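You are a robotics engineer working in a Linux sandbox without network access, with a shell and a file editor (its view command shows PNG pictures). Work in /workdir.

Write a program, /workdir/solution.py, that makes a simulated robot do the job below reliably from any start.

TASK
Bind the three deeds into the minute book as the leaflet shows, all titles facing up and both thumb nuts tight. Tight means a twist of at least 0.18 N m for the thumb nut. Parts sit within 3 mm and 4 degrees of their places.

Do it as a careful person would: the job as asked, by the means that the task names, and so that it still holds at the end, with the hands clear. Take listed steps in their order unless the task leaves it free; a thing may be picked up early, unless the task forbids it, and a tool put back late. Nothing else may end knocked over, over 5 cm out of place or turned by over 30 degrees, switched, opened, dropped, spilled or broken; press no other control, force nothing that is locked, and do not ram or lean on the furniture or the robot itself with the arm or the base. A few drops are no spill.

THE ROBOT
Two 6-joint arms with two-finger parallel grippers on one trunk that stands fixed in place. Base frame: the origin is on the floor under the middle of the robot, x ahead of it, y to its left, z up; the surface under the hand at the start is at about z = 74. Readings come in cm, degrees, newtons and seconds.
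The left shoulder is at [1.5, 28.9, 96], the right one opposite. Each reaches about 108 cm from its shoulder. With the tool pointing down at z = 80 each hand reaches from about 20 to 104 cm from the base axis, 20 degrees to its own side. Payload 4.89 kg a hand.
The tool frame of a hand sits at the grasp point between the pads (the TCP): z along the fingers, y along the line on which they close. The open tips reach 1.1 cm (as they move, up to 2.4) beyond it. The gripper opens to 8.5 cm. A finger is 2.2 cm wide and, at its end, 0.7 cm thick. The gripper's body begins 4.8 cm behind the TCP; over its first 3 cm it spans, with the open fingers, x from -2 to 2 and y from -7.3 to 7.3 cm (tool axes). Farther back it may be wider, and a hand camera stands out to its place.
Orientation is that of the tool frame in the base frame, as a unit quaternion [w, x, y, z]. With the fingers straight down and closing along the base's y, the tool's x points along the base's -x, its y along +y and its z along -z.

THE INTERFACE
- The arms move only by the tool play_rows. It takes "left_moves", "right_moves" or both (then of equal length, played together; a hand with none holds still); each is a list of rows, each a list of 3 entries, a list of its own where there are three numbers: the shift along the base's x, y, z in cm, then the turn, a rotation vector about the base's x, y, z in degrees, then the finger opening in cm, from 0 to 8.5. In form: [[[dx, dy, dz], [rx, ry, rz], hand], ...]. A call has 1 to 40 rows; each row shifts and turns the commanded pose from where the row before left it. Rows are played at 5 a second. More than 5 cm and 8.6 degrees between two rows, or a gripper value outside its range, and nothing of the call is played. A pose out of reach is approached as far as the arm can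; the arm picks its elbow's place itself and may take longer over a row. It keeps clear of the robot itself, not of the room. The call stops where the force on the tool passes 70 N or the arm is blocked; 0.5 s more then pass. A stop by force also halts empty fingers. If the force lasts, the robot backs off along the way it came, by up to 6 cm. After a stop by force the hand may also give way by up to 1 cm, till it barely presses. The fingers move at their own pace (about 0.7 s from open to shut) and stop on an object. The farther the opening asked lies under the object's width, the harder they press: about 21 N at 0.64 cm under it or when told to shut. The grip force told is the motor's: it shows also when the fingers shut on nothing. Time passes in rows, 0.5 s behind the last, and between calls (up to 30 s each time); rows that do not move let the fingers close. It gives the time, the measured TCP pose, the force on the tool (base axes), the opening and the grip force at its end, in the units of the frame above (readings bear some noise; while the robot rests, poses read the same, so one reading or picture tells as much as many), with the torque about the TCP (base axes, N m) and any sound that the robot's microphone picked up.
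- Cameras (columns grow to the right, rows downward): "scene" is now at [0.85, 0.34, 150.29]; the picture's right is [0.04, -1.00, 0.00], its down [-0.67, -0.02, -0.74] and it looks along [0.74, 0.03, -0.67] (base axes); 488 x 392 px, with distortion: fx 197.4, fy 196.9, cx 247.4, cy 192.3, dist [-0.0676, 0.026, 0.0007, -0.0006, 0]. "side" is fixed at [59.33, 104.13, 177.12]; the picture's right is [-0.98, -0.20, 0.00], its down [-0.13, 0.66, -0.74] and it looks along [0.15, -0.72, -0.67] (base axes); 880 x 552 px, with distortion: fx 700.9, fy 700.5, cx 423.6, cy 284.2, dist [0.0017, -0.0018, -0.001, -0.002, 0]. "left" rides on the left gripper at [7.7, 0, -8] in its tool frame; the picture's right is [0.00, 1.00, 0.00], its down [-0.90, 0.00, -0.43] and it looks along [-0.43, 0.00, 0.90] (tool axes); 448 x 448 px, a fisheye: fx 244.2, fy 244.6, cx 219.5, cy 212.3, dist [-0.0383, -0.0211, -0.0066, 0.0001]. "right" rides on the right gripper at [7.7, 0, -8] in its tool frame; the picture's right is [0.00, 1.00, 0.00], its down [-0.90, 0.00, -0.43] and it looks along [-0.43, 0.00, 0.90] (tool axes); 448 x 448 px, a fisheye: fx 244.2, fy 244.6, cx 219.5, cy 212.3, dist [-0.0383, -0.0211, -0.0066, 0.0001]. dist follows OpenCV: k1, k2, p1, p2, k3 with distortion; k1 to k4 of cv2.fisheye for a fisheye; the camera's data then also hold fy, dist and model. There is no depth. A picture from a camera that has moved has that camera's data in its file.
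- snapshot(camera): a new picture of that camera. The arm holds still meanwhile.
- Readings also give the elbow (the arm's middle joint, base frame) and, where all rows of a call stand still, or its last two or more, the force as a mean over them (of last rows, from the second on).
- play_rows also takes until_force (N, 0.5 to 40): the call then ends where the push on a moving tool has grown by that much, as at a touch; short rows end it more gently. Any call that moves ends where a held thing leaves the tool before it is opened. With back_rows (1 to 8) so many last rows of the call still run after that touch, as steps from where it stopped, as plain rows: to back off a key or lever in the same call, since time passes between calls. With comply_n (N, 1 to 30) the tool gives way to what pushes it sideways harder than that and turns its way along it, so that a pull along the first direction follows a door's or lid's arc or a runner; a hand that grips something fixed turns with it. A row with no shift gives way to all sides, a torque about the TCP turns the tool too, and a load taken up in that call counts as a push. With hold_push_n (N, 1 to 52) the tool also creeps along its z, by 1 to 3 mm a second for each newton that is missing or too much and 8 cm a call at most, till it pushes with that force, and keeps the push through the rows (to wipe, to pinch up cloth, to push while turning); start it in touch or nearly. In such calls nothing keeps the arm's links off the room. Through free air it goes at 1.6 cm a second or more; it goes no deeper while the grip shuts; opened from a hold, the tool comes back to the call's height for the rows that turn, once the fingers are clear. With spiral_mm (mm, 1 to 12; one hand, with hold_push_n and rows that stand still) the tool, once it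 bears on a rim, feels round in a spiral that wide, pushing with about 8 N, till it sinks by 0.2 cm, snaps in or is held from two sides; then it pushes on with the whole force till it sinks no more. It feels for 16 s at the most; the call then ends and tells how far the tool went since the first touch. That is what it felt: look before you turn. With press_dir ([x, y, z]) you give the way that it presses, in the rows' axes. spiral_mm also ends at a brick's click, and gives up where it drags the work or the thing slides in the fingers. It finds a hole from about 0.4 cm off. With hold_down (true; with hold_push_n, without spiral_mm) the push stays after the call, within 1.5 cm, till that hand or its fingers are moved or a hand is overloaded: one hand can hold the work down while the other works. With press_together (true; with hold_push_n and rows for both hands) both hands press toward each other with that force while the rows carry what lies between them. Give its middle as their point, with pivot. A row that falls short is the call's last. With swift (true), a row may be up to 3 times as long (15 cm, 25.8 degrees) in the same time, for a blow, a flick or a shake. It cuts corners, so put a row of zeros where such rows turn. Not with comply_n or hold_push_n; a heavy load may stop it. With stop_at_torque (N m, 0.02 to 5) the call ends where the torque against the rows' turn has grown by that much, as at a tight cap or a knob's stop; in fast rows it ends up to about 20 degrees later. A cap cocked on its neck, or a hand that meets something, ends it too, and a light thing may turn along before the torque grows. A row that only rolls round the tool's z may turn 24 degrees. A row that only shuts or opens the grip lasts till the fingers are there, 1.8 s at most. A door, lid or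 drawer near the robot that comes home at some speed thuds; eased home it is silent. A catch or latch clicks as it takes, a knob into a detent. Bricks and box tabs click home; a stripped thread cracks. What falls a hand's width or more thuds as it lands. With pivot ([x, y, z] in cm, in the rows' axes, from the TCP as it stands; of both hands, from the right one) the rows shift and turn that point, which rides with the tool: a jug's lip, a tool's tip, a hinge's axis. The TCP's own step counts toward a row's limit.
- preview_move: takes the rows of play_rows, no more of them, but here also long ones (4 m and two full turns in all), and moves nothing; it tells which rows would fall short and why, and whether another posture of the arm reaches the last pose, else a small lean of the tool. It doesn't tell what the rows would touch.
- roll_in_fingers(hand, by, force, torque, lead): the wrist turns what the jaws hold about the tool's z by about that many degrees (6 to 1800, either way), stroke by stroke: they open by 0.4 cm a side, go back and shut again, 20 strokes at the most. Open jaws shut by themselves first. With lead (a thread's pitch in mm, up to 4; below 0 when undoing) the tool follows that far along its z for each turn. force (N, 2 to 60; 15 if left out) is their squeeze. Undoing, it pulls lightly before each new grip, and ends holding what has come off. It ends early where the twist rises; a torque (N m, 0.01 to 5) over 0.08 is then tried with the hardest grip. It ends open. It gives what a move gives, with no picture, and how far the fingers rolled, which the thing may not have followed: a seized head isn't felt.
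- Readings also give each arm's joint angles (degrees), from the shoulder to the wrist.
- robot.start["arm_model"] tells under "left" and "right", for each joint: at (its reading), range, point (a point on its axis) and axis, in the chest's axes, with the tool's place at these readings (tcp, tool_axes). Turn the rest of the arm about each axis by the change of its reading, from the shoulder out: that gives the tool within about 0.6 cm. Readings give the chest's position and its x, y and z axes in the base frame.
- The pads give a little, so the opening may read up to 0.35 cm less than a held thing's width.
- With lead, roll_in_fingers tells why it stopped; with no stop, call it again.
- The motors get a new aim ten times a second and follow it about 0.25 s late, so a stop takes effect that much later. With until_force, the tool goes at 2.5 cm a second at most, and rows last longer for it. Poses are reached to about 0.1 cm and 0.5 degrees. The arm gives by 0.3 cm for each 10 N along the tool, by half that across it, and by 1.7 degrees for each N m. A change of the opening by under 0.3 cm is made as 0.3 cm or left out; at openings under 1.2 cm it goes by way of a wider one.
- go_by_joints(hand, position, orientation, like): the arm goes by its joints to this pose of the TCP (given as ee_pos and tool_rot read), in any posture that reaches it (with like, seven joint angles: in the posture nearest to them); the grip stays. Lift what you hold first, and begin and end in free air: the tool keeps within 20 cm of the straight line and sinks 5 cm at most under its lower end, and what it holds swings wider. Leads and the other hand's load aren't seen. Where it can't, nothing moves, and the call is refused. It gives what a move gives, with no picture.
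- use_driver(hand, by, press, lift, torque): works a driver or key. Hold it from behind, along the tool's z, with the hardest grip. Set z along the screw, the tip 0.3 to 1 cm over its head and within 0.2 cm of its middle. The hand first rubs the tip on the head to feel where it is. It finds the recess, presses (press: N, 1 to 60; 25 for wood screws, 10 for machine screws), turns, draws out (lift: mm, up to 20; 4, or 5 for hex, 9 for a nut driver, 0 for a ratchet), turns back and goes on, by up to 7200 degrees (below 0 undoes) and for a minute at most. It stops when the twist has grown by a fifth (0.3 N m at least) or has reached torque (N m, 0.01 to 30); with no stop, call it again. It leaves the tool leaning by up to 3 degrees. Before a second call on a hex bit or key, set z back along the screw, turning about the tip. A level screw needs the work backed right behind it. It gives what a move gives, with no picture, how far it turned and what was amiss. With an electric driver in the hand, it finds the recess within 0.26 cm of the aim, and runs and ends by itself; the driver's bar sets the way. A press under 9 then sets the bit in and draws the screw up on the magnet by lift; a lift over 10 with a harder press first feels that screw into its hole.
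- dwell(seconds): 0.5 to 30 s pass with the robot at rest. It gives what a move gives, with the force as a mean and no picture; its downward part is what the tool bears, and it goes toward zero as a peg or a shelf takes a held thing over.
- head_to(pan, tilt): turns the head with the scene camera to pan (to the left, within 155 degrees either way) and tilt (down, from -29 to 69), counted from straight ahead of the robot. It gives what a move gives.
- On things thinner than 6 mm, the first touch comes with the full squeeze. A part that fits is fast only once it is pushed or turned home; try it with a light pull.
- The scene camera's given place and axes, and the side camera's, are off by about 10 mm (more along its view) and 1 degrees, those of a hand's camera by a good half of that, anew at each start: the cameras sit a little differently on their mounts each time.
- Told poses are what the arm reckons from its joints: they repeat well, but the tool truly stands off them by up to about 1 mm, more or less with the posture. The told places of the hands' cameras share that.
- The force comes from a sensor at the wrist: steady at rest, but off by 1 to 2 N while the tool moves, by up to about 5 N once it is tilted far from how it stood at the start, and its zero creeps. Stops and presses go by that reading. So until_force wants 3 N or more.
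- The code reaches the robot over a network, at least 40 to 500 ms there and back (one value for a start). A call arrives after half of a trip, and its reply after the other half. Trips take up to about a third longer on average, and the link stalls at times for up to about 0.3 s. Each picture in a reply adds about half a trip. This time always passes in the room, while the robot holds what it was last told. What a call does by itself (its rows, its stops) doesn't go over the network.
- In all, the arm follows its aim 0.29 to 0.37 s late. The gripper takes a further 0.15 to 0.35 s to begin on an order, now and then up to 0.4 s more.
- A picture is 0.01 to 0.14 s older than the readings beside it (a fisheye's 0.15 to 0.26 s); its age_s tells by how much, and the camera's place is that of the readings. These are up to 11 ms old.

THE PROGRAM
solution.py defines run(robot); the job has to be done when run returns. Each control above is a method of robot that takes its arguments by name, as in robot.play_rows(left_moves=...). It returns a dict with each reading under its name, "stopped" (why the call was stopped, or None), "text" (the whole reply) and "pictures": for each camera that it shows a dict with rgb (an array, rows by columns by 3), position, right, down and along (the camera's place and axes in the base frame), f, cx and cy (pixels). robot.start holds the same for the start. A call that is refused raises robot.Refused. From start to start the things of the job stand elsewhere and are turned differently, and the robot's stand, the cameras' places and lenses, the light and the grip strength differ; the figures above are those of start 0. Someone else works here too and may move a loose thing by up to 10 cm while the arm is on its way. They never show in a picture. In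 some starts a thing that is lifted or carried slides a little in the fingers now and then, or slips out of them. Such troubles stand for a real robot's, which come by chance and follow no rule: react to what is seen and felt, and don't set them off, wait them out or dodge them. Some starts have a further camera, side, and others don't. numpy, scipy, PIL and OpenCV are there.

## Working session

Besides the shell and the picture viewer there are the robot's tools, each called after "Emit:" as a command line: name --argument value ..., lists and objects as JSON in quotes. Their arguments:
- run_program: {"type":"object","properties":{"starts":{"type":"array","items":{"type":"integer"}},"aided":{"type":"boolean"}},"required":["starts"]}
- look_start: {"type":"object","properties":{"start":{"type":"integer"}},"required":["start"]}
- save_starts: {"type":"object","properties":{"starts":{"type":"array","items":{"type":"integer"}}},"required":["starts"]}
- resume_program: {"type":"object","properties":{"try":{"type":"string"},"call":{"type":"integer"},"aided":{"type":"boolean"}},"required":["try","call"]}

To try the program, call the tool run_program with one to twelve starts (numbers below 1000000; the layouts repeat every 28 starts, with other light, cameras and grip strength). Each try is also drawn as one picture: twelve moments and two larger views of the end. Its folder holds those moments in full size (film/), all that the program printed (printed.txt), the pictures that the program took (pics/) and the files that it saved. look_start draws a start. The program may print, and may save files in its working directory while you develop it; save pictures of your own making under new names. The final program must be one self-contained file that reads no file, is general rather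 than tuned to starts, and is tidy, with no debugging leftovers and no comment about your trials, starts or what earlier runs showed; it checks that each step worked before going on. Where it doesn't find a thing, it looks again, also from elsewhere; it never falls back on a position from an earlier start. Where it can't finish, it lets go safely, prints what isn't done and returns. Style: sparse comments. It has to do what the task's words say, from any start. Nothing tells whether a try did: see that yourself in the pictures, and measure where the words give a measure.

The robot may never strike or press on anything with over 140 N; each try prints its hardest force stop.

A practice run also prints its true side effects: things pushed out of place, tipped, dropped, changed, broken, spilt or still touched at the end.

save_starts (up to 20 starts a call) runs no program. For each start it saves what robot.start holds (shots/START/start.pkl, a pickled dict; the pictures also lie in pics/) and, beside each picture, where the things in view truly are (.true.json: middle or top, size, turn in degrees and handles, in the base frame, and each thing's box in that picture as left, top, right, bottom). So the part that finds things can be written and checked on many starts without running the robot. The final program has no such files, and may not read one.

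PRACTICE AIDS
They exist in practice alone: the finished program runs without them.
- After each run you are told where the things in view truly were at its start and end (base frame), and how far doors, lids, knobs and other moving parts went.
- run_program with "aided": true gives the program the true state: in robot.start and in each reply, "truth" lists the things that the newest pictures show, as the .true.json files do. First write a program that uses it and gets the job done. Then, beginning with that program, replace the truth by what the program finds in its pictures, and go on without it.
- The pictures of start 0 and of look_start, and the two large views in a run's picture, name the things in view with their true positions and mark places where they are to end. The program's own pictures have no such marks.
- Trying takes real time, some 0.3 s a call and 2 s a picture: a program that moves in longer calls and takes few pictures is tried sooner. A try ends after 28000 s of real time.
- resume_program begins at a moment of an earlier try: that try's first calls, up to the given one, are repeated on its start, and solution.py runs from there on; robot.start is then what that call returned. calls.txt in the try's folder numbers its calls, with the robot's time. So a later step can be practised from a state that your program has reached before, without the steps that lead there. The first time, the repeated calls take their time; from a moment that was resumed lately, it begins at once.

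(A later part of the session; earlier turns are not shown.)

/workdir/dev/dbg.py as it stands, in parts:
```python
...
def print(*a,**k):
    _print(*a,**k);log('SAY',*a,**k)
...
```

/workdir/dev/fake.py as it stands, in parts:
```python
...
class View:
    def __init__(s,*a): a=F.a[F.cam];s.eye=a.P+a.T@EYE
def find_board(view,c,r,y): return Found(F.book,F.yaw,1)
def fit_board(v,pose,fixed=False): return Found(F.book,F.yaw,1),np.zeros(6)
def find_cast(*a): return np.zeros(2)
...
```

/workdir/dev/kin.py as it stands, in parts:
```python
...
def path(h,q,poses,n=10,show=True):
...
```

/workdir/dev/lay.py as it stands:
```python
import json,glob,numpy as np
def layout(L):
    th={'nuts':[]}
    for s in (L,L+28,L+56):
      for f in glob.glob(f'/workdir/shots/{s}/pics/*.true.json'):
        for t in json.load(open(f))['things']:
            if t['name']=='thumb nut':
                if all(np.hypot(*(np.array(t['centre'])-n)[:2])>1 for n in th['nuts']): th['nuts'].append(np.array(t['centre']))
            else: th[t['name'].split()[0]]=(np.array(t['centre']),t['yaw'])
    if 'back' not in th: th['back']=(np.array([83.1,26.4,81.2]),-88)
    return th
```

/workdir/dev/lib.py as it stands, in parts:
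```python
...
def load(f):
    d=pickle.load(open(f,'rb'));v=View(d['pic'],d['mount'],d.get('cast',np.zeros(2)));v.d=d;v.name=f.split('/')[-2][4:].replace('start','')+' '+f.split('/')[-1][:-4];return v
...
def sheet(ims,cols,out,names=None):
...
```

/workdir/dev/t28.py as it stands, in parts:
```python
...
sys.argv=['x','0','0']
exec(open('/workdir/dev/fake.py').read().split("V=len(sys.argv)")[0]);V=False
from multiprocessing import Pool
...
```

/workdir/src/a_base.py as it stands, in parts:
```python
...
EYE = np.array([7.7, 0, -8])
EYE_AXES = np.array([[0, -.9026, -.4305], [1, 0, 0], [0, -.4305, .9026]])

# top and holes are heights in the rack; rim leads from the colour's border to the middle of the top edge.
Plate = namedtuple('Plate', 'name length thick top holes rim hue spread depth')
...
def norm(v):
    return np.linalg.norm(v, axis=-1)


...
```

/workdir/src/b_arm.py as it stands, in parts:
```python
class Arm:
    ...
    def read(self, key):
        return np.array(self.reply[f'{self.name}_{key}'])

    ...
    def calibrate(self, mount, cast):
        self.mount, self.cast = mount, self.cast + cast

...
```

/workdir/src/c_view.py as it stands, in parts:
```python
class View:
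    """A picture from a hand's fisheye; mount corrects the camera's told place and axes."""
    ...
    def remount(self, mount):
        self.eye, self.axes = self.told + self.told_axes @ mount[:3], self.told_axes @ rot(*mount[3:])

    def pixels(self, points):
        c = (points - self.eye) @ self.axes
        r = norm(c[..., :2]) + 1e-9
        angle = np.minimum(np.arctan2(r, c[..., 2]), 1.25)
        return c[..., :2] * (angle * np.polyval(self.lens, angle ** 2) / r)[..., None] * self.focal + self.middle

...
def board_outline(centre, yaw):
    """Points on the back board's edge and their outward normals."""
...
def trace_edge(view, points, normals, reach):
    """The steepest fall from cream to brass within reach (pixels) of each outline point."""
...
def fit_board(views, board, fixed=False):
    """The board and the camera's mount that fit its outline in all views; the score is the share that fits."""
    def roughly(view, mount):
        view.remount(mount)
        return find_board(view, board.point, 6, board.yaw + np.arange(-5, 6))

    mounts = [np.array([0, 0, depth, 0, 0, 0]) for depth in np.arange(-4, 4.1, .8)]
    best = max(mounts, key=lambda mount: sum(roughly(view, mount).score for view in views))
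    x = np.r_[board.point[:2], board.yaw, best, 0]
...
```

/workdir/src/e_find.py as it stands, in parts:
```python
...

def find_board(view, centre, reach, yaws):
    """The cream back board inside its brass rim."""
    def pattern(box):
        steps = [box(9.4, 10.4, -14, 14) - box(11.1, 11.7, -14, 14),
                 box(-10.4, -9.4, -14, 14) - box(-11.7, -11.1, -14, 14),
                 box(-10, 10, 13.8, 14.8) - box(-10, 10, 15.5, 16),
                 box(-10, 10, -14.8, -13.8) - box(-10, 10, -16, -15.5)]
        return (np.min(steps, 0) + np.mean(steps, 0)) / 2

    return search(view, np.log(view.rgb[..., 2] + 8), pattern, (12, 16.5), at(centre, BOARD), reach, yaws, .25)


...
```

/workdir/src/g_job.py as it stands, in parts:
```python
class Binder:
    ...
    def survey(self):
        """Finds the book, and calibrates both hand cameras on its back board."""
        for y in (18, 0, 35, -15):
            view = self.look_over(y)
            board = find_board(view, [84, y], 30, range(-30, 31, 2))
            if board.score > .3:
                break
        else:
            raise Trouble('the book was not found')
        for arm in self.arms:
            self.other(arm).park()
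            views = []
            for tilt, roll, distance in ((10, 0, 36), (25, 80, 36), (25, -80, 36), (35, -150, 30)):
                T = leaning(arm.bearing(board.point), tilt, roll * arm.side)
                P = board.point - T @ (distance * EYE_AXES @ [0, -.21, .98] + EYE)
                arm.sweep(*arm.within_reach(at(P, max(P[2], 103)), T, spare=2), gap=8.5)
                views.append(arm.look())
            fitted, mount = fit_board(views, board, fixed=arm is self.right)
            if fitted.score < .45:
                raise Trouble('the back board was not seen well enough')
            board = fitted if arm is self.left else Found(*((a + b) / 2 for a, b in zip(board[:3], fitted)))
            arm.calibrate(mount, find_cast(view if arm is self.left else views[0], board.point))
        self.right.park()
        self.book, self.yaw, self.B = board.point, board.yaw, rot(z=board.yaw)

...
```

Emit:
run_program --starts '[400,401,402,403,404,405,406,407,408,409,410,411]'

```text
start 400: the program ran to its end; ended at 923 s after 470 calls; force stops 0; side effects: none; picture: runs/045_start400/film.png
truly, at the start (base frame, cm): yellow punched deed middle [86.4, -8.4, 85.5], turned 4.0 degrees; green punched deed middle [80.1, 55.3, 85.5], turned -161.0 degrees; blue punched deed middle [85.8, 0.6, 85.5], turned 4.0 degrees; red book cover middle [77.2, 63.9, 86.0], turned -161.0 degrees; clamp bar middle [61.4, 23.4, 74.5], turned -76.0 degrees; thumb nut middle [61.0, 50.8, 74.8], turned 14.0 degrees; thumb nut middle [67.9, -0.7, 74.8], turned -16.0 degrees; back board middle [79.0, 29.4, 81.2], turned -87.0 degrees; deed holder middle [78.6, 59.6, 77.0], turned -71.0 degrees
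truly, at the end (base frame, cm): yellow punched deed middle [79.0, 29.4, 79.7], turned -87.0 degrees; green punched deed middle [79.1, 29.5, 80.3], turned -87.0 degrees; blue punched deed middle [79.1, 29.4, 80.9], turned -87.0 degrees; red book cover middle [79.0, 29.4, 81.4], turned -87.0 degrees; clamp bar middle [88.3, 29.9, 82.1], turned -87.0 degrees; thumb nut middle [88.1, 33.9, 83.4], turned -35.0 degrees; thumb nut middle [88.5, 25.9, 83.4], turned -21.0 degrees; deed holder middle [78.6, 59.6, 77.0], turned -71.0 degrees
The deeds are bound and both nuts are tight.

start 401: the program ran to its end; ended at 1272 s after 638 calls; force stops 0; side effects: none; picture: runs/045_start401/film.png
truly, at the start (base frame, cm): yellow punched deed middle [77.5, -14.2, 85.5], turned -16.0 degrees; green punched deed middle [91.5, 54.7, 85.5], turned 165.0 degrees; blue punched deed middle [80.0, -5.6, 85.5], turned -16.0 degrees; red book cover middle [93.9, 63.4, 86.0], turned 165.0 degrees; clamp bar middle [68.5, 19.9, 74.5], turned 95.0 degrees; thumb nut middle [66.7, 6.6, 74.8], turned 17.0 degrees; thumb nut middle [88.6, 4.4, 74.8], turned 20.0 degrees; back board middle [84.1, 25.0, 81.2], turned -91.0 degrees; deed holder middle [78.8, -9.9, 77.0], turned -106.0 degrees
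truly, at the end (base frame, cm): yellow punched deed middle [84.1, 25.0, 79.7], turned -91.0 degrees; green punched deed middle [84.1, 25.0, 80.3], turned -91.0 degrees; blue punched deed middle [84.1, 25.1, 80.9], turned -91.0 degrees; red book cover middle [84.1, 25.0, 81.4], turned -91.0 degrees; clamp bar middle [93.2, 24.9, 82.1], turned 88.0 degrees; thumb nut middle [93.2, 20.9, 83.4], turned 14.0 degrees; thumb nut middle [93.3, 28.9, 83.4], turned -69.0 degrees
the left arm did not get through (stopped in row 6 (left hand): the held thing left the tool; the commanded pose is now the measured one); trying again
the left arm did not get through (stopped in row 4 (left hand): the held thing left the tool; the commanded pose is now the measured one); trying again
The deeds are bound and both nuts are tight.

start 402: the program ran to its end; ended at 940 s after 532 calls; force stops 0; side effects: none; picture: runs/045_start402/film.png
truly, at the start (base frame, cm): yellow punched deed middle [86.9, -14.0, 85.5], turned -9.0 degrees; green punched deed middle [80.5, 52.6, 85.5], turned 159.0 degrees; blue punched deed middle [88.3, -5.1, 85.5], turned -9.0 degrees; red book cover middle [83.7, 61.0, 86.0], turned 159.0 degrees; clamp bar middle [66.3, 12.0, 74.5], turned -97.0 degrees; thumb nut middle [66.1, 34.6, 74.8], turned -37.0 degrees; thumb nut middle [87.2, 4.0, 74.8], turned -78.0 degrees; back board middle [83.4, 23.6, 81.2], turned -89.0 degrees
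truly, at the end (base frame, cm): yellow punched deed middle [83.5, 23.6, 79.7], turned -89.0 degrees; green punched deed middle [83.4, 23.6, 80.3], turned -89.0 degrees; blue punched deed middle [83.5, 23.6, 80.9], turned -89.0 degrees; red book cover middle [83.4, 23.6, 81.4], turned -89.0 degrees; clamp bar middle [92.6, 23.7, 82.1], turned -89.0 degrees; thumb nut middle [92.5, 27.7, 83.4], turned -62.0 degrees; thumb nut middle [92.6, 19.7, 83.4], turned 0.0 degrees
The deeds are bound and both nuts are tight.

start 403: the program ran to its end; ended at 930 s after 484 calls; force stops 0; side effects: none; picture: runs/045_start403/film.png
truly, at the start (base frame, cm): yellow punched deed middle [85.4, -25.3, 85.5], turned 7.0 degrees; green punched deed middle [90.5, 40.6, 85.5], turned 172.0 degrees; blue punched deed middle [84.2, -16.3, 85.5], turned 7.0 degrees; red book cover middle [91.8, 49.5, 86.0], turned 172.0 degrees; clamp bar middle [71.1, 17.0, 74.5], turned -92.0 degrees; thumb nut middle [83.5, 33.9, 74.8], turned 72.0 degrees; thumb nut middle [75.5, -7.3, 74.8], turned 3.0 degrees; back board middle [87.2, 13.1, 81.2], turned -93.0 degrees
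truly, at the end (base frame, cm): yellow punched deed middle [87.3, 13.1, 79.7], turned -93.0 degrees; green punched deed middle [87.3, 13.2, 80.3], turned -93.0 degrees; blue punched deed middle [87.3, 13.1, 80.9], turned -93.0 degrees; red book cover middle [87.3, 13.2, 81.4], turned -93.0 degrees; clamp bar middle [96.5, 12.7, 82.1], turned -93.0 degrees; thumb nut middle [96.7, 16.6, 83.4], turned -59.0 degrees; thumb nut middle [96.2, 8.6, 83.4], turned 42.0 degrees
the left arm did not get through (stopped in row 5 (left hand): the held thing left the tool; the commanded pose is now the measured one); trying again
The deeds are bound and both nuts are tight.

start 404: the program ran to its end; ended at 887 s after 471 calls; force stops 0; side effects: none; picture: runs/045_start404/film.png
truly, at the start (base frame, cm): yellow punched deed middle [73.9, -33.2, 85.5], turned -14.0 degrees; green punched deed middle [85.5, 30.0, 85.5], turned 171.0 degrees; blue punched deed middle [76.1, -24.4, 85.5], turned -14.0 degrees; red book cover middle [86.9, 38.9, 86.0], turned 171.0 degrees; clamp bar middle [67.4, 8.2, 74.5], turned 78.0 degrees; thumb nut middle [69.3, 25.8, 74.8], turned 93.0 degrees; thumb nut middle [66.5, -4.3, 74.8], turned 148.0 degrees; deed holder middle [75.0, -28.8, 77.0], turned -104.0 degrees; back board middle [84.2, 1.9, 81.2], turned -97.0 degrees
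truly, at the end (base frame, cm): yellow punched deed middle [84.2, 1.9, 79.7], turned -97.0 degrees; green punched deed middle [84.3, 2.0, 80.3], turned -97.0 degrees; blue punched deed middle [84.3, 2.0, 80.9], turned -97.0 degrees; red book cover middle [84.3, 1.9, 81.4], turned -97.0 degrees; clamp bar middle [93.4, 0.7, 82.1], turned 83.0 degrees; thumb nut middle [93.9, 4.7, 83.4], turned 57.0 degrees; thumb nut middle [92.9, -3.3, 83.4], turned 130.0 degrees
The deeds are bound and both nuts are tight.

start 405: the program ran to its end; ended at 1078 s after 482 calls; force stops 0; side effects: none; picture: runs/045_start405/film.png
truly, at the start (base frame, cm): yellow punched deed middle [79.2, -12.7, 85.5], turned -16.0 degrees; green punched deed middle [80.2, 53.7, 85.5], turned 161.0 degrees; blue punched deed middle [81.6, -4.0, 85.5], turned -16.0 degrees; red book cover middle [83.2, 62.2, 86.0], turned 161.0 degrees; clamp bar middle [66.5, 24.4, 74.5], turned -87.0 degrees; thumb nut middle [73.7, 43.8, 74.8], turned 101.0 degrees; thumb nut middle [63.3, 9.5, 74.8], turned 43.0 degrees
truly, at the end (base frame, cm): yellow punched deed middle [82.3, 23.6, 79.7], turned -92.0 degrees; green punched deed middle [82.3, 23.6, 80.3], turned -92.0 degrees; blue punched deed middle [82.3, 23.6, 80.9], turned -92.0 degrees; red book cover middle [82.3, 23.6, 81.4], turned -92.0 degrees; clamp bar middle [91.4, 23.2, 82.1], turned 88.0 degrees; thumb nut middle [91.6, 27.3, 83.4], turned -22.0 degrees; thumb nut middle [91.3, 19.3, 83.4], turned 46.0 degrees
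The deeds are bound and both nuts are tight.

start 406: the program ran to its end; ended at 1017 s after 523 calls; force stops 0; side effects: none; picture: runs/045_start406/film.png
truly, at the start (base frame, cm): yellow punched deed middle [77.2, -13.3, 85.5], turned 2.0 degrees; green punched deed middle [78.7, 42.4, 85.5], turned -175.0 degrees; blue punched deed middle [76.9, -4.3, 85.5], turned 2.0 degrees; red book cover middle [77.8, 51.4, 86.0], turned -175.0 degrees; clamp bar middle [62.2, 17.9, 74.5], turned -71.0 degrees; thumb nut middle [58.2, 45.7, 74.8], turned 16.0 degrees; thumb nut middle [75.0, -26.9, 74.8], turned 167.0 degrees; back board middle [79.2, 19.7, 81.2], turned -84.0 degrees; deed holder middle [77.1, -8.8, 77.0], turned -88.0 degrees; deed holder middle [78.3, 46.9, 77.0], turned -85.0 degrees
truly, at the end (base frame, cm): yellow punched deed middle [79.3, 19.7, 79.7], turned -84.0 degrees; green punched deed middle [79.3, 19.7, 80.3], turned -84.0 degrees; blue punched deed middle [79.3, 19.7, 80.9], turned -84.0 degrees; red book cover middle [79.3, 19.7, 81.4], turned -84.0 degrees; clamp bar middle [88.4, 20.7, 82.1], turned -85.0 degrees; thumb nut middle [88.0, 24.6, 83.4], turned -62.0 degrees; thumb nut middle [88.8, 16.6, 83.4], turned 137.0 degrees; deed holder middle [78.2, 47.0, 77.0], turned -85.0 degrees
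The deeds are bound and both nuts are tight.

start 407: the program ran to its end; ended at 919 s after 476 calls; force stops 0; side effects: none; picture: runs/045_start407/film.png
truly, at the start (base frame, cm): yellow punched deed middle [90.7, -24.2, 85.5], turned -7.0 degrees; green punched deed middle [78.1, 41.9, 85.5], turned 168.0 degrees; blue punched deed middle [91.8, -15.2, 85.5], turned -7.0 degrees; red book cover middle [79.9, 50.7, 86.0], turned 168.0 degrees; clamp bar middle [67.6, 23.5, 74.5], turned -77.0 degrees; thumb nut middle [65.1, -3.7, 74.8], turned -122.0 degrees; thumb nut middle [86.1, -6.9, 74.8], turned -106.0 degrees
truly, at the end (base frame, cm): yellow punched deed middle [82.9, 12.2, 79.7], turned -89.0 degrees; green punched deed middle [82.9, 12.2, 80.3], turned -89.0 degrees; blue punched deed middle [82.8, 12.3, 80.9], turned -89.0 degrees; red book cover middle [82.9, 12.3, 81.4], turned -89.0 degrees; clamp bar middle [92.1, 12.4, 82.1], turned -89.0 degrees; thumb nut middle [92.1, 8.4, 83.4], turned -139.0 degrees; thumb nut middle [92.0, 16.4, 83.4], turned 171.0 degrees; deed holder middle [79.0, 46.3, 77.0], turned -101.0 degrees
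The deeds are bound and both nuts are tight.

start 408: the program ran to its end; ended at 164 s after 61 calls; force stops 0; side effects: none; picture: runs/045_start408/film.png
truly, at the start (base frame, cm): yellow punched deed middle [88.0, -20.3, 85.5], turned 20.0 degrees; green punched deed middle [93.6, 44.3, 85.5], turned 167.0 degrees; blue punched deed middle [84.9, -11.8, 85.5], turned 20.0 degrees; red book cover middle [95.5, 53.1, 86.0], turned 167.0 degrees; clamp bar middle [72.7, 13.8, 74.5], turned -101.0 degrees; thumb nut middle [75.5, 34.7, 74.8], turned 161.0 degrees; thumb nut middle [70.0, 2.4, 74.8], turned -180.0 degrees; deed holder middle [86.5, -16.1, 77.0], turned -70.0 degrees
truly, at the end (base frame, cm): yellow punched deed middle [88.0, -20.3, 85.5], turned 20.0 degrees; green punched deed middle [93.6, 44.3, 85.5], turned 167.0 degrees; blue punched deed middle [84.9, -11.8, 85.5], turned 20.0 degrees; red book cover middle [95.5, 53.1, 86.0], turned 167.0 degrees; clamp bar middle [72.7, 13.8, 74.5], turned -101.0 degrees; thumb nut middle [75.5, 34.7, 74.8], turned 161.0 degrees; thumb nut middle [70.0, 2.4, 74.8], turned -180.0 degrees
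the back board was not seen well enough; trying again
the back board was not seen well enough; trying again
the back board was not seen well enough; trying again
the back board was not seen well enough; trying again
the back board was not seen well enough; no more tries
Not done: find the book, lay the yellow deed, lay the green deed, lay the blue deed, lay the red cover, gather the nuts, fit the clamp bar, screw on the right nut, screw on the left nut, tighten both nuts evenly, clear the hands

start 409: the program ran to its end; ended at 944 s after 486 calls; force stops 0; side effects: none; picture: runs/045_start409/film.png
truly, at the start (base frame, cm): yellow punched deed middle [88.9, -33.8, 85.5], turned 6.0 degrees; green punched deed middle [84.6, 30.2, 85.5], turned -177.0 degrees; blue punched deed middle [87.9, -24.9, 85.5], turned 6.0 degrees; red book cover middle [84.1, 39.2, 86.0], turned -177.0 degrees; clamp bar middle [72.4, 23.4, 74.5], turned 179.0 degrees; thumb nut middle [66.0, -4.2, 74.8], turned -107.0 degrees; thumb nut middle [66.4, 11.0, 74.8], turned 140.0 degrees; back board middle [82.5, 3.8, 81.2], turned -94.0 degrees; deed holder middle [84.3, 34.7, 77.0], turned -87.0 degrees
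truly, at the end (base frame, cm): yellow punched deed middle [82.6, 3.9, 79.7], turned -94.0 degrees; green punched deed middle [82.5, 3.9, 80.3], turned -94.0 degrees; blue punched deed middle [82.5, 3.9, 80.9], turned -94.0 degrees; red book cover middle [82.6, 3.9, 81.4], turned -94.0 degrees; clamp bar middle [91.6, 3.1, 82.1], turned 86.0 degrees; thumb nut middle [91.3, -0.9, 83.4], turned -147.0 degrees; thumb nut middle [92.0, 7.1, 83.4], turned 113.0 degrees
the left arm did not get through (stopped in row 11 (left hand): the held thing left the tool; the commanded pose is now the measured one); trying again
the left arm did not get through (stopped in row 1 (left hand): the held thing left the tool; the commanded pose is now the measured one); trying again
The deeds are bound and both nuts are tight.

start 410: the program ran to its end; ended at 909 s after 487 calls; force stops 0; side effects: none; picture: runs/045_start410/film.png
truly, at the start (base frame, cm): yellow punched deed middle [86.8, -14.4, 85.5], turned -11.0 degrees; green punched deed middle [83.0, 55.0, 85.5], turned 172.0 degrees; blue punched deed middle [88.6, -5.5, 85.5], turned -11.0 degrees; red book cover middle [84.3, 63.9, 86.0], turned 172.0 degrees; clamp bar middle [71.2, 12.8, 74.5], turned -112.0 degrees; thumb nut middle [93.2, 46.0, 74.8], turned -63.0 degrees; thumb nut middle [85.0, 3.6, 74.8], turned 84.0 degrees
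truly, at the end (base frame, cm): yellow punched deed middle [86.9, 24.9, 79.7], turned -87.0 degrees; green punched deed middle [86.9, 24.9, 80.3], turned -87.0 degrees; blue punched deed middle [87.0, 25.0, 80.9], turned -87.0 degrees; red book cover middle [87.0, 25.0, 81.4], turned -87.0 degrees; clamp bar middle [96.1, 25.4, 82.1], turned -87.0 degrees; thumb nut middle [95.9, 29.4, 83.4], turned -179.0 degrees; thumb nut middle [96.2, 21.4, 83.4], turned 132.0 degrees
the right arm did not get through (stopped in row 5 (right hand): the held thing left the tool; the commanded pose is now the measured one); trying again
the right arm did not get through (stopped in row 5 (right hand): the held thing left the tool; the commanded pose is now the measured one); trying again
The deeds are bound and both nuts are tight.

start 411: the program ran to its end; ended at 1795 s after 781 calls; force stops 0; side effects: none; picture: runs/045_start411/film.png
truly, at the start (base frame, cm): yellow punched deed middle [84.5, -11.0, 85.5], turned 15.0 degrees; green punched deed middle [79.9, 55.9, 85.5], turned -165.0 degrees; blue punched deed middle [82.1, -2.3, 85.5], turned 15.0 degrees; red book cover middle [77.6, 64.6, 86.0], turned -165.0 degrees; clamp bar middle [66.4, 33.4, 74.5], turned 90.0 degrees; thumb nut middle [61.4, 37.3, 74.8], turned -175.0 degrees; thumb nut middle [64.5, 13.3, 74.8], turned 42.0 degrees
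truly, at the end (base frame, cm): yellow punched deed middle [83.1, 26.3, 79.7], turned -88.0 degrees; green punched deed middle [83.1, 26.4, 80.3], turned -88.0 degrees; blue punched deed middle [83.1, 26.4, 80.9], turned -88.0 degrees; red book cover middle [83.1, 26.4, 81.4], turned -88.0 degrees; clamp bar middle [92.2, 26.6, 82.1], turned 92.0 degrees; thumb nut middle [92.1, 30.7, 83.4], turned 150.0 degrees; thumb nut middle [92.4, 22.7, 83.4], turned 43.0 degrees; deed holder middle [78.8, 60.2, 77.0], turned -75.0 degrees
the clamp bar was missed; trying again
The deeds are bound and both nuts are tight.
```

```bash
cd /workdir; cp solution.py w/solution_045.py; cp -r src w/src_045; ls runs/045_start408 runs/045_start408/pics | head -40; cat runs/045_start408/pics/$(ls runs/045_start408/pics | grep json | sed -n 5p); cat dev/lib.py; cat runs/045_start408/calls.txt | head -30
```

```text
runs/045_start408:
calls.txt
film
film.png
pics
printed.txt
solution.py

runs/045_start408/pics:
000_left.json
000_left.png
000_right.json
000_right.png
000_scene.json
000_scene.png
000_side.json
000_side.png
004_left.json
004_left.png
006_left.json
006_left.png
009_left.json
009_left.png
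012_left.json
012_left.png
014_left.json
014_left.png
020_left.json
020_left.png
023_left.json
023_left.png
025_left.json
025_left.png
029_left.json
029_left.png
031_left.json
031_left.png
037_left.json
037_left.png
040_left.json
{"position": [52.49, 18.03, 129.7], "right": [-0.0032, 1.0, -0.0005], "down": [0.7592, 0.0028, 0.6508], "along": [0.6508, 0.0017, -0.7592], "f": 244.2, "cx": 219.5, "cy": 212.3, "fy": 244.6, "dist": [-0.0383, -0.0211, -0.0066, 0.0001], "model": "fisheye", "age_s": 0.241}import sys,glob,pickle,json,time;sys.path.insert(0,'/workdir/dev')
exec(''.join(open(f).read() for f in sorted(glob.glob('/workdir/src/*.py'))))
np.set_printoptions(precision=2,suppress=True,linewidth=200)
def load(f):
    d=pickle.load(open(f,'rb'));v=View(d['pic'],d['mount'],d.get('cast',np.zeros(2)));v.d=d;v.name=f.split('/')[-2][4:].replace('start','')+' '+f.split('/')[-1][:-4];return v
def V(run,n): return load(glob.glob(f'/workdir/runs/{run}/v{n:03d}*.pkl')[0])
def truth(v,key): return [t for t in v.d['truth'] or [] if key in t['name']]
def sheet(ims,cols,out,names=None):
    H=max(i.shape[0] for i in ims)+2;W=max(i.shape[1] for i in ims)+2
    M=np.zeros((-(-len(ims)//cols)*H,cols*W,3),np.uint8)
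    for k,i in enumerate(ims):
        i=np.ascontiguousarray(i.clip(0,255).astype(np.uint8))
        if i.ndim==2: i=cv2.cvtColor(i,cv2.COLOR_GRAY2RGB)
        if names: cv2.putText(i,names[k],(3,12),0,.4,(255,0,255),1)
        M[k//cols*H:k//cols*H+i.shape[0],k%cols*W:k%cols*W+i.shape[1]]=i
    cv2.imwrite(out,M[:,:,::-1])
1 2.3 s play_rows
2 6.2 s play_rows
3 7.1 s snapshot
4 10.7 s play_rows
5 11.7 s snapshot
6 15.4 s play_rows
7 16.4 s snapshot
8 22.3 s play_rows
9 23.3 s snapshot
10 26.6 s play_rows
11 27.5 s snapshot
12 31.3 s play_rows
13 35.6 s play_rows
14 38.7 s play_rows
15 39.7 s snapshot
16 43.2 s play_rows
17 44.2 s snapshot
18 48.0 s play_rows
19 49.0 s snapshot
20 54.9 s play_rows
21 56.0 s snapshot
22 59.3 s play_rows
23 60.2 s snapshot
24 63.5 s play_rows
25 67.7 s play_rows
26 70.8 s play_rows
27 71.8 s snapshot
28 75.2 s play_rows
29 76.2 s snapshot
30 79.9 s play_rows
```

View /workdir/runs/045_start408/film.png

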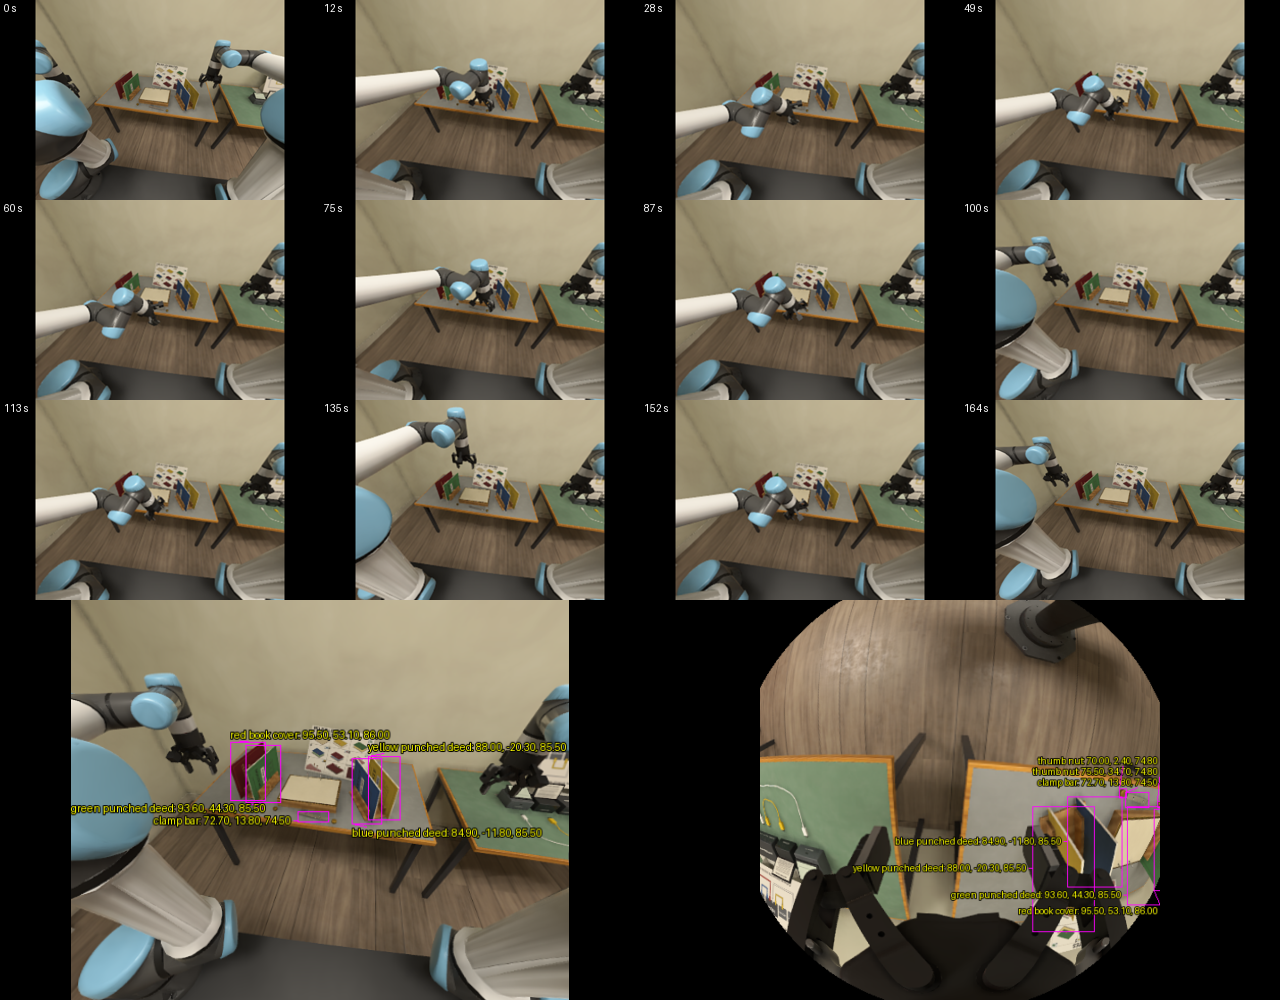

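```bash
cd /workdir && cat >> dev/lib.py <<'E'
def PV(f,mount=np.zeros(6),cast=np.zeros(2)):
    p=json.load(open(f[:-4]+'.json'));p['rgb']=cv2.imread(f)[:,:,::-1];v=View(p,mount,cast);v.d={'pic':p};v.name=f.split('/')[-1][:-4];return v
def pics(run): return sorted(f for f in glob.glob(f'/workdir/runs/{run}/pics/*.png') if '/000_' not in f)
E
cat > dev/t35.py <<'E'
exec(open('dev/lib.py').read())
ims=[];fs=pics('045_start408')
v0=PV(fs[0]);vs=[PV(f) for f in fs[1:5]];b=find_board(v0,[84,18],30,range(-30,31,2))
f,m=fit_board(vs,b);print(b,f,m)
for v in [v0]+vs:
    v.remount(np.zeros(6));print(find_board(v,b.point,6,b.yaw+np.arange(-5,6)))
    v.remount(m);p,n=board_outline(f.point,f.yaw);uv,out,good=trace_edge(v,p,n,3);e=((v.pixels(p)-uv)*out).sum(1)
    print(v.d['pic'].get('age_s'),[ (int(good[a:b].sum()),round(float(np.median(e[a:b][good[a:b]])),2),round(float(np.std(e[a:b][good[a:b]])),2)) for a,b in((0,30),(30,52),(52,82),(82,104))])
    im=cv2.resize(v.rgb,None,fx=2,fy=2,interpolation=cv2.INTER_CUBIC)
    for q in v.pixels(p): cv2.circle(im,tuple((q*2+.5).round().astype(int)),1,(255,0,0),-1)
    ims.append(im[40:560,180:680])
sheet(ims,3,'w/a.png')
E
python3 dev/t35.py; python3 -c "
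import sys;sys.path.insert(0,'dev');from lay import layout;print(layout(16)['back'])"
```

```text
Found(point=array([49.67, -0.29, 79.4 ]), yaw=-18, score=np.float64(0.4136827746070793), part=None) Found(point=array([41.96,  2.29, 79.4 ]), yaw=np.float64(5.431978369114756), score=np.float64(0.038461538461538464), part=None) [-10.38 -10.23  25.5  -19.87  31.46   6.28]
Found(point=array([48.2 , -4.54, 79.4 ]), yaw=np.int64(-19), score=np.float64(0.4371562956024821), part=None)
0.241 [(0, nan, nan), (0, nan, nan), (0, nan, nan), (0, nan, nan)]
Found(point=array([46. ,  3.8, 79.4]), yaw=np.int64(-18), score=np.float64(0.06309417719283616), part=None)
0.246 [(8, 1.15, 1.23), (0, nan, nan), (0, nan, nan), (3, -1.26, 1.18)]
Found(point=array([46.1 ,  6.66, 79.4 ]), yaw=np.int64(-23), score=np.float64(0.0613676551246598), part=None)
0.227 [(2, -0.93, 1.77), (0, nan, nan), (0, nan, nan), (7, -0.2, 1.93)]
Found(point=array([41.9 , -3.23, 79.4 ]), yaw=np.int64(-23), score=np.float64(0.10296525167144377), part=None)
0.244 [(3, -0.54, 0.52), (1, -0.79, 0.0), (0, nan, nan), (1, 1.82, 0.0)]
Found(point=array([46.31,  0.73, 79.4 ]), yaw=np.int64(-21), score=np.float64(0.06567546548737313), part=None)
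0.248 [(2, 0.52, 1.36), (2, 0.53, 0.19), (4, 1.96, 1.54), (3, 0.8, 1.69)]
(array([89.5, 17.2, 81.2]), -94.0)
numpy/_core/fromnumeric.py:3860: RuntimeWarning: Mean of empty slice.
  return _methods._mean(a, axis=axis, dtype=dtype,
numpy/_core/_methods.py:144: RuntimeWarning: invalid value encountered in scalar divide
  ret = ret.dtype.type(ret / rcount)
numpy/_core/_methods.py:222: RuntimeWarning: Degrees of freedom <= 0 for slice
  ret = _var(a, axis=axis, dtype=dtype, out=out, ddof=ddof,
numpy/_core/_methods.py:180: RuntimeWarning: invalid value encountered in divide
  arrmean = um.true_divide(arrmean, div, out=arrmean,
numpy/_core/_methods.py:214: RuntimeWarning: invalid value encountered in scalar divide
  ret = ret.dtype.type(ret / rcount)
```

View /workdir/w/a.png

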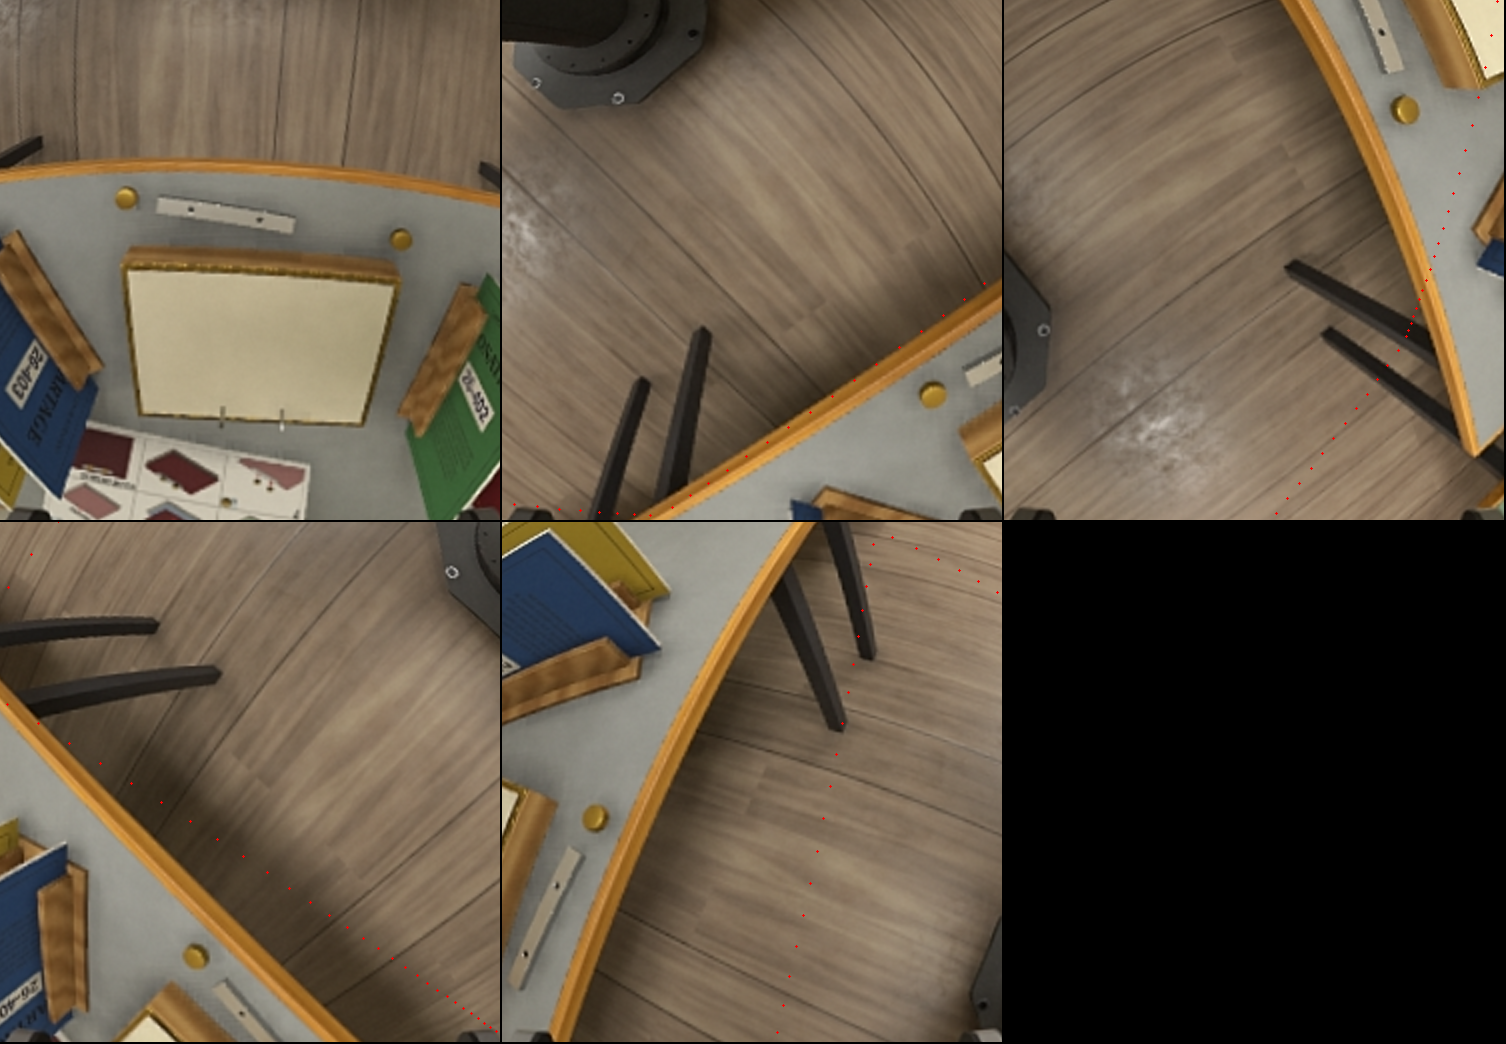

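```bash
cd /workdir && cat > dev/t36.py <<'E'
exec(open('dev/lib.py').read())
from lay import layout
for run in ['045_start408','045_start400','045_start401','045_start405']:
    L=int(run.split('start')[1])%28;c,y=layout(L)['back'];y=(y+180)%180-90
    v=PV(pics(run)[0]);out=[]
    for d in np.arange(-5,5.1,1):
        v.remount(np.array([0,0,d,0,0,0]));out.append(find_board(v,c,4,y+np.arange(-4,5,2)).score)
    v.remount(np.zeros(6));t=time.time();b=find_board(v,[84,18],30,range(-30,31,2));print(run,np.round(out,2),b.point,round(b.score,2),'%.1fs'%(time.time()-t))
v=PV(pics('045_start408')[0]);im=v.rgb.copy()
for q in v.pixels(board_outline([49.67,-.29],-18)[0]): cv2.circle(im,tuple(q.round().astype(int)),1,(255,0,0),-1)
sheet([im],1,'w/a.png')
E
python3 dev/t36.py
```

```text
045_start408 [0.29 0.29 0.29 0.29 0.29 0.37 0.55 0.74 0.82 0.76 0.46] [49.67 -0.29 79.4 ] 0.41 0.4s
045_start400 [0.28 0.27 0.28 0.39 0.61 0.75 0.77 0.68 0.37 0.22 0.25] [79.1  29.34 79.4 ] 0.72 0.5s
045_start401 [0.24 0.24 0.25 0.33 0.54 0.64 0.67 0.61 0.41 0.23 0.11] [83.73 24.51 79.4 ] 0.62 0.4s
045_start405 [0.26 0.33 0.5  0.72 0.8  0.75 0.61 0.32 0.11 0.15 0.16] [81.25 23.5  79.4 ] 0.77 0.5s
```

View /workdir/w/a.png

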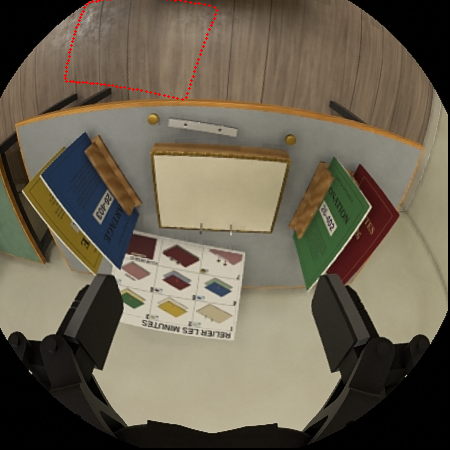

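```bash
cd /workdir && python3 - <<'E'
def sub(f,a,b):
    f=f if '/' in f else 'src/'+f+'.py';s=open(f).read();assert s.count(a)==1,(f,a,s.count(a));open(f,'w').write(s.replace(a,b))
sub('a_base','''EYE_AXES = np.array([[0, -.9026, -.4305], [1, 0, 0], [0, -.4305, .9026]])
''','''EYE_AXES = np.array([[0, -.9026, -.4305], [1, 0, 0], [0, -.4305, .9026]])
MOUNTS = [np.array([0, 0, depth, 0, 0, 0]) for depth in np.arange(-5.6, 5.7, .8)]
''')
sub('c_view','''        view.remount(mount)
        return find_board(view, board.point, 6, board.yaw + np.arange(-5, 6))

    mounts = [np.array([0, 0, depth, 0, 0, 0]) for depth in np.arange(-4, 4.1, .8)]
    best = max(mounts,''','''        return find_board(view, mount, board.point, 6, board.yaw + np.arange(-5, 6))

    best = max(MOUNTS,''')
sub('e_find','''def find_board(view, centre, reach, yaws):
    """The cream back board inside its brass rim."""''','''def find_board(view, mount, centre, reach, yaws):
    """The cream back board inside its brass rim, supposing that the camera has this mount."""''')
sub('e_find','''        return (np.min(steps, 0) + np.mean(steps, 0)) / 2

''','''        return (np.min(steps, 0) + np.minimum(steps, 1).mean(0)) / 2

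    view.remount(mount)
''')
sub('g_job','''            board = find_board(view, [84, y], 30, range(-30, 31, 2))
            if board.score > .3:
''','''            board = max((find_board(view, mount, [84, y], 30, range(-30, 31, 2)) for mount in MOUNTS[1::2]),
                        key=lambda found: found.score)
            if board.score > .35:
''')
sub('g_job','''            arm.calibrate(mount, find_cast(view if arm is self.left else views[0], board.point))
''','''            view = view if arm is self.left else views[0]
            view.remount(mount)
            arm.calibrate(mount, find_cast(view, board.point))
''')
sub('dev/fake.py','def find_board(view,c,r,y)','def find_board(view,m,c,r,y)')
sub('dev/fake.py','''s.eye=a.P+a.T@EYE
''','''s.eye=a.P+a.T@EYE
    def remount(s,m): pass
''')
E
cat > dev/t37.py <<'E'
exec(open('dev/lib.py').read())
from lay import layout
seen=set()
for run in sorted(glob.glob('runs/04[25]_*')+glob.glob('runs/03[79]_*'))[::-1]:
    run=run[5:];S=int(run.split('start')[1])
    if S in seen: continue
    seen.add(S);c,y=layout(S%28)['back'];y=(y+180)%180-90
    v=PV(pics(run)[0]);fs=[find_board(v,m,[84,18],30,range(-30,31,2)) for m in MOUNTS[1::2]];b=max(fs,key=lambda f:f.score)
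    _s=search;search=lambda *a:_s(*a,lambda p:norm((p-c)[...,:2])>8)
    false=max(find_board(v,m,[84,18],30,range(-30,31,2)).score for m in MOUNTS[3::4]);search=_s
    print(S,'score %.2f false %.2f depth %.1f err'%(b.score,false,MOUNTS[1::2][[f.score for f in fs].index(b.score)][2]),(b.point-c)[:2],b.yaw-y,flush=True)
E
python3 dev/t37.py
```

```text
411 score 0.67 false 0.22 depth -0.0 err [0.09 0.58] 0
410 score 0.83 false 0.28 depth -0.0 err [-0.64 -0.17] -1.0
409 score 0.80 false 0.22 depth -0.0 err [ 0.45 -0.76] 0.0
408 score 0.78 false 0.23 depth 3.2 err [1.25 0.58] 0.0
407 score 0.62 false 0.22 depth 1.6 err [-0.55  0.4 ] -1.0
406 score 0.67 false 0.24 depth -0.0 err [1.06 0.42] 0.0
405 score 0.77 false 0.20 depth -0.0 err [-0.95 -0.1 ] 2.0
404 score 0.57 false 0.20 depth 1.6 err [-0.05  0.75] 1.0
403 score 0.70 false 0.24 depth -0.0 err [-0.35  0.55] 1.0
402 score 0.73 false 0.25 depth -1.6 err [-0.58 -0.39] 1.0
401 score 0.63 false 0.22 depth 1.6 err [-0.13 -0.85] -1.0
400 score 0.72 false 0.23 depth -0.0 err [ 0.1  -0.06] -1.0
362 score 0.78 false 0.21 depth -0.0 err [-0.03  0.87] 0.0
359 score 0.70 false 0.23 depth -1.6 err [-1.1 -0.2] 1.0
356 score 0.61 false 0.18 depth -0.0 err [-0.3   0.35] 1.0
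354 score 0.64 false 0.23 depth -0.0 err [ 0.37 -0.38] -1.0
351 score 0.79 false 0.24 depth -0.0 err [0.39 0.37] 1.0
350 score 0.77 false 0.26 depth -0.0 err [-0.73  0.73] 0.0
348 score 0.58 false 0.23 depth 1.6 err [1.44 0.59] 1.0
346 score 0.74 false 0.21 depth -0.0 err [-0.82 -0.65] 1.0
344 score 0.72 false 0.23 depth -0.0 err [-0.29 -0.24] 1.0
343 score 0.64 false 0.23 depth 1.6 err [ 0.65 -0.16] 1.0
341 score 0.64 false 0.23 depth 1.6 err [-0.28 -0.61] 0.0
305 score 0.64 false 0.23 depth 1.6 err [ 0.99 -0.49] 0.0
317 score 0.75 false 0.25 depth -0.0 err [ 0.14 -0.1 ] -1.0
314 score 0.73 false 0.21 depth -0.0 err [-0.92 -0.08] 1.0
312 score 0.62 false 0.23 depth -0.0 err [-0.05  0.02] -1.0
309 score 0.73 false 0.23 depth -0.0 err [-0.45 -0.15] -1.0
306 score 0.73 false 0.24 depth 1.6 err [ 1.39 -0.04] 0.0
303 score 0.68 false 0.22 depth -1.6 err [-0.6   0.05] 1.0
301 score 0.77 false 0.23 depth -0.0 err [-1.   -0.96] 0.0
224 score 0.74 false 0.23 depth 1.6 err [ 0.36 -0.23] 1.0
221 score 0.64 false 0.21 depth -0.0 err [-0.78 -0.56] 0.0
219 score 0.75 false 0.22 depth -0.0 err [-0.6  0.3] 1.0
208 score 0.76 false 0.21 depth 1.6 err [0.17 0.48] 1.0
226 score 0.81 false 0.25 depth -0.0 err [ 0.91 -0.97] 1.0
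222 score 0.78 false 0.21 depth -0.0 err [0.14 0.09] 0.0
220 score 0.66 false 0.22 depth 1.6 err [-0.05  0.65] 0.0
217 score 0.81 false 0.22 depth -0.0 err [-1.1   0.03] 0.0
216 score 0.69 false 0.21 depth 1.6 err [ 1.64 -0.41] -1.0
213 score 0.86 false 0.23 depth 1.6 err [-0.49  0.05] 0.0
212 score 0.73 false 0.23 depth -0.0 err [-0.56 -0.3 ] 0.0
210 score 0.66 false 0.23 depth -0.0 err [-0.19  0.29] 0.0
```

```bash
cd /workdir && sed -i 's/if board.score > .35:/if board.score > .4:/' src/g_job.py && cat > dev/sheetrun.py <<'E'
exec(open('dev/lib.py').read())
run,a,b=sys.argv[1],int(sys.argv[2]),int(sys.argv[3]);fs=pics(run);ts=[l.split() for l in open(f'runs/{run}/calls.txt') if 'snapshot' in l];print(len(fs))
sheet([cv2.resize(cv2.imread(f)[20:360,54:394,::-1],(250,250),interpolation=cv2.INTER_AREA) for f in fs[a:b]],7,'w/a.png',['%d %s c%s %ss'%(i,fs[i].split('_')[-1][0],ts[i][0],ts[i][1]) for i in range(a,min(b,len(fs)))])
E
python3 dev/sheetrun.py 045_start411 28 70
```

```text
54
```

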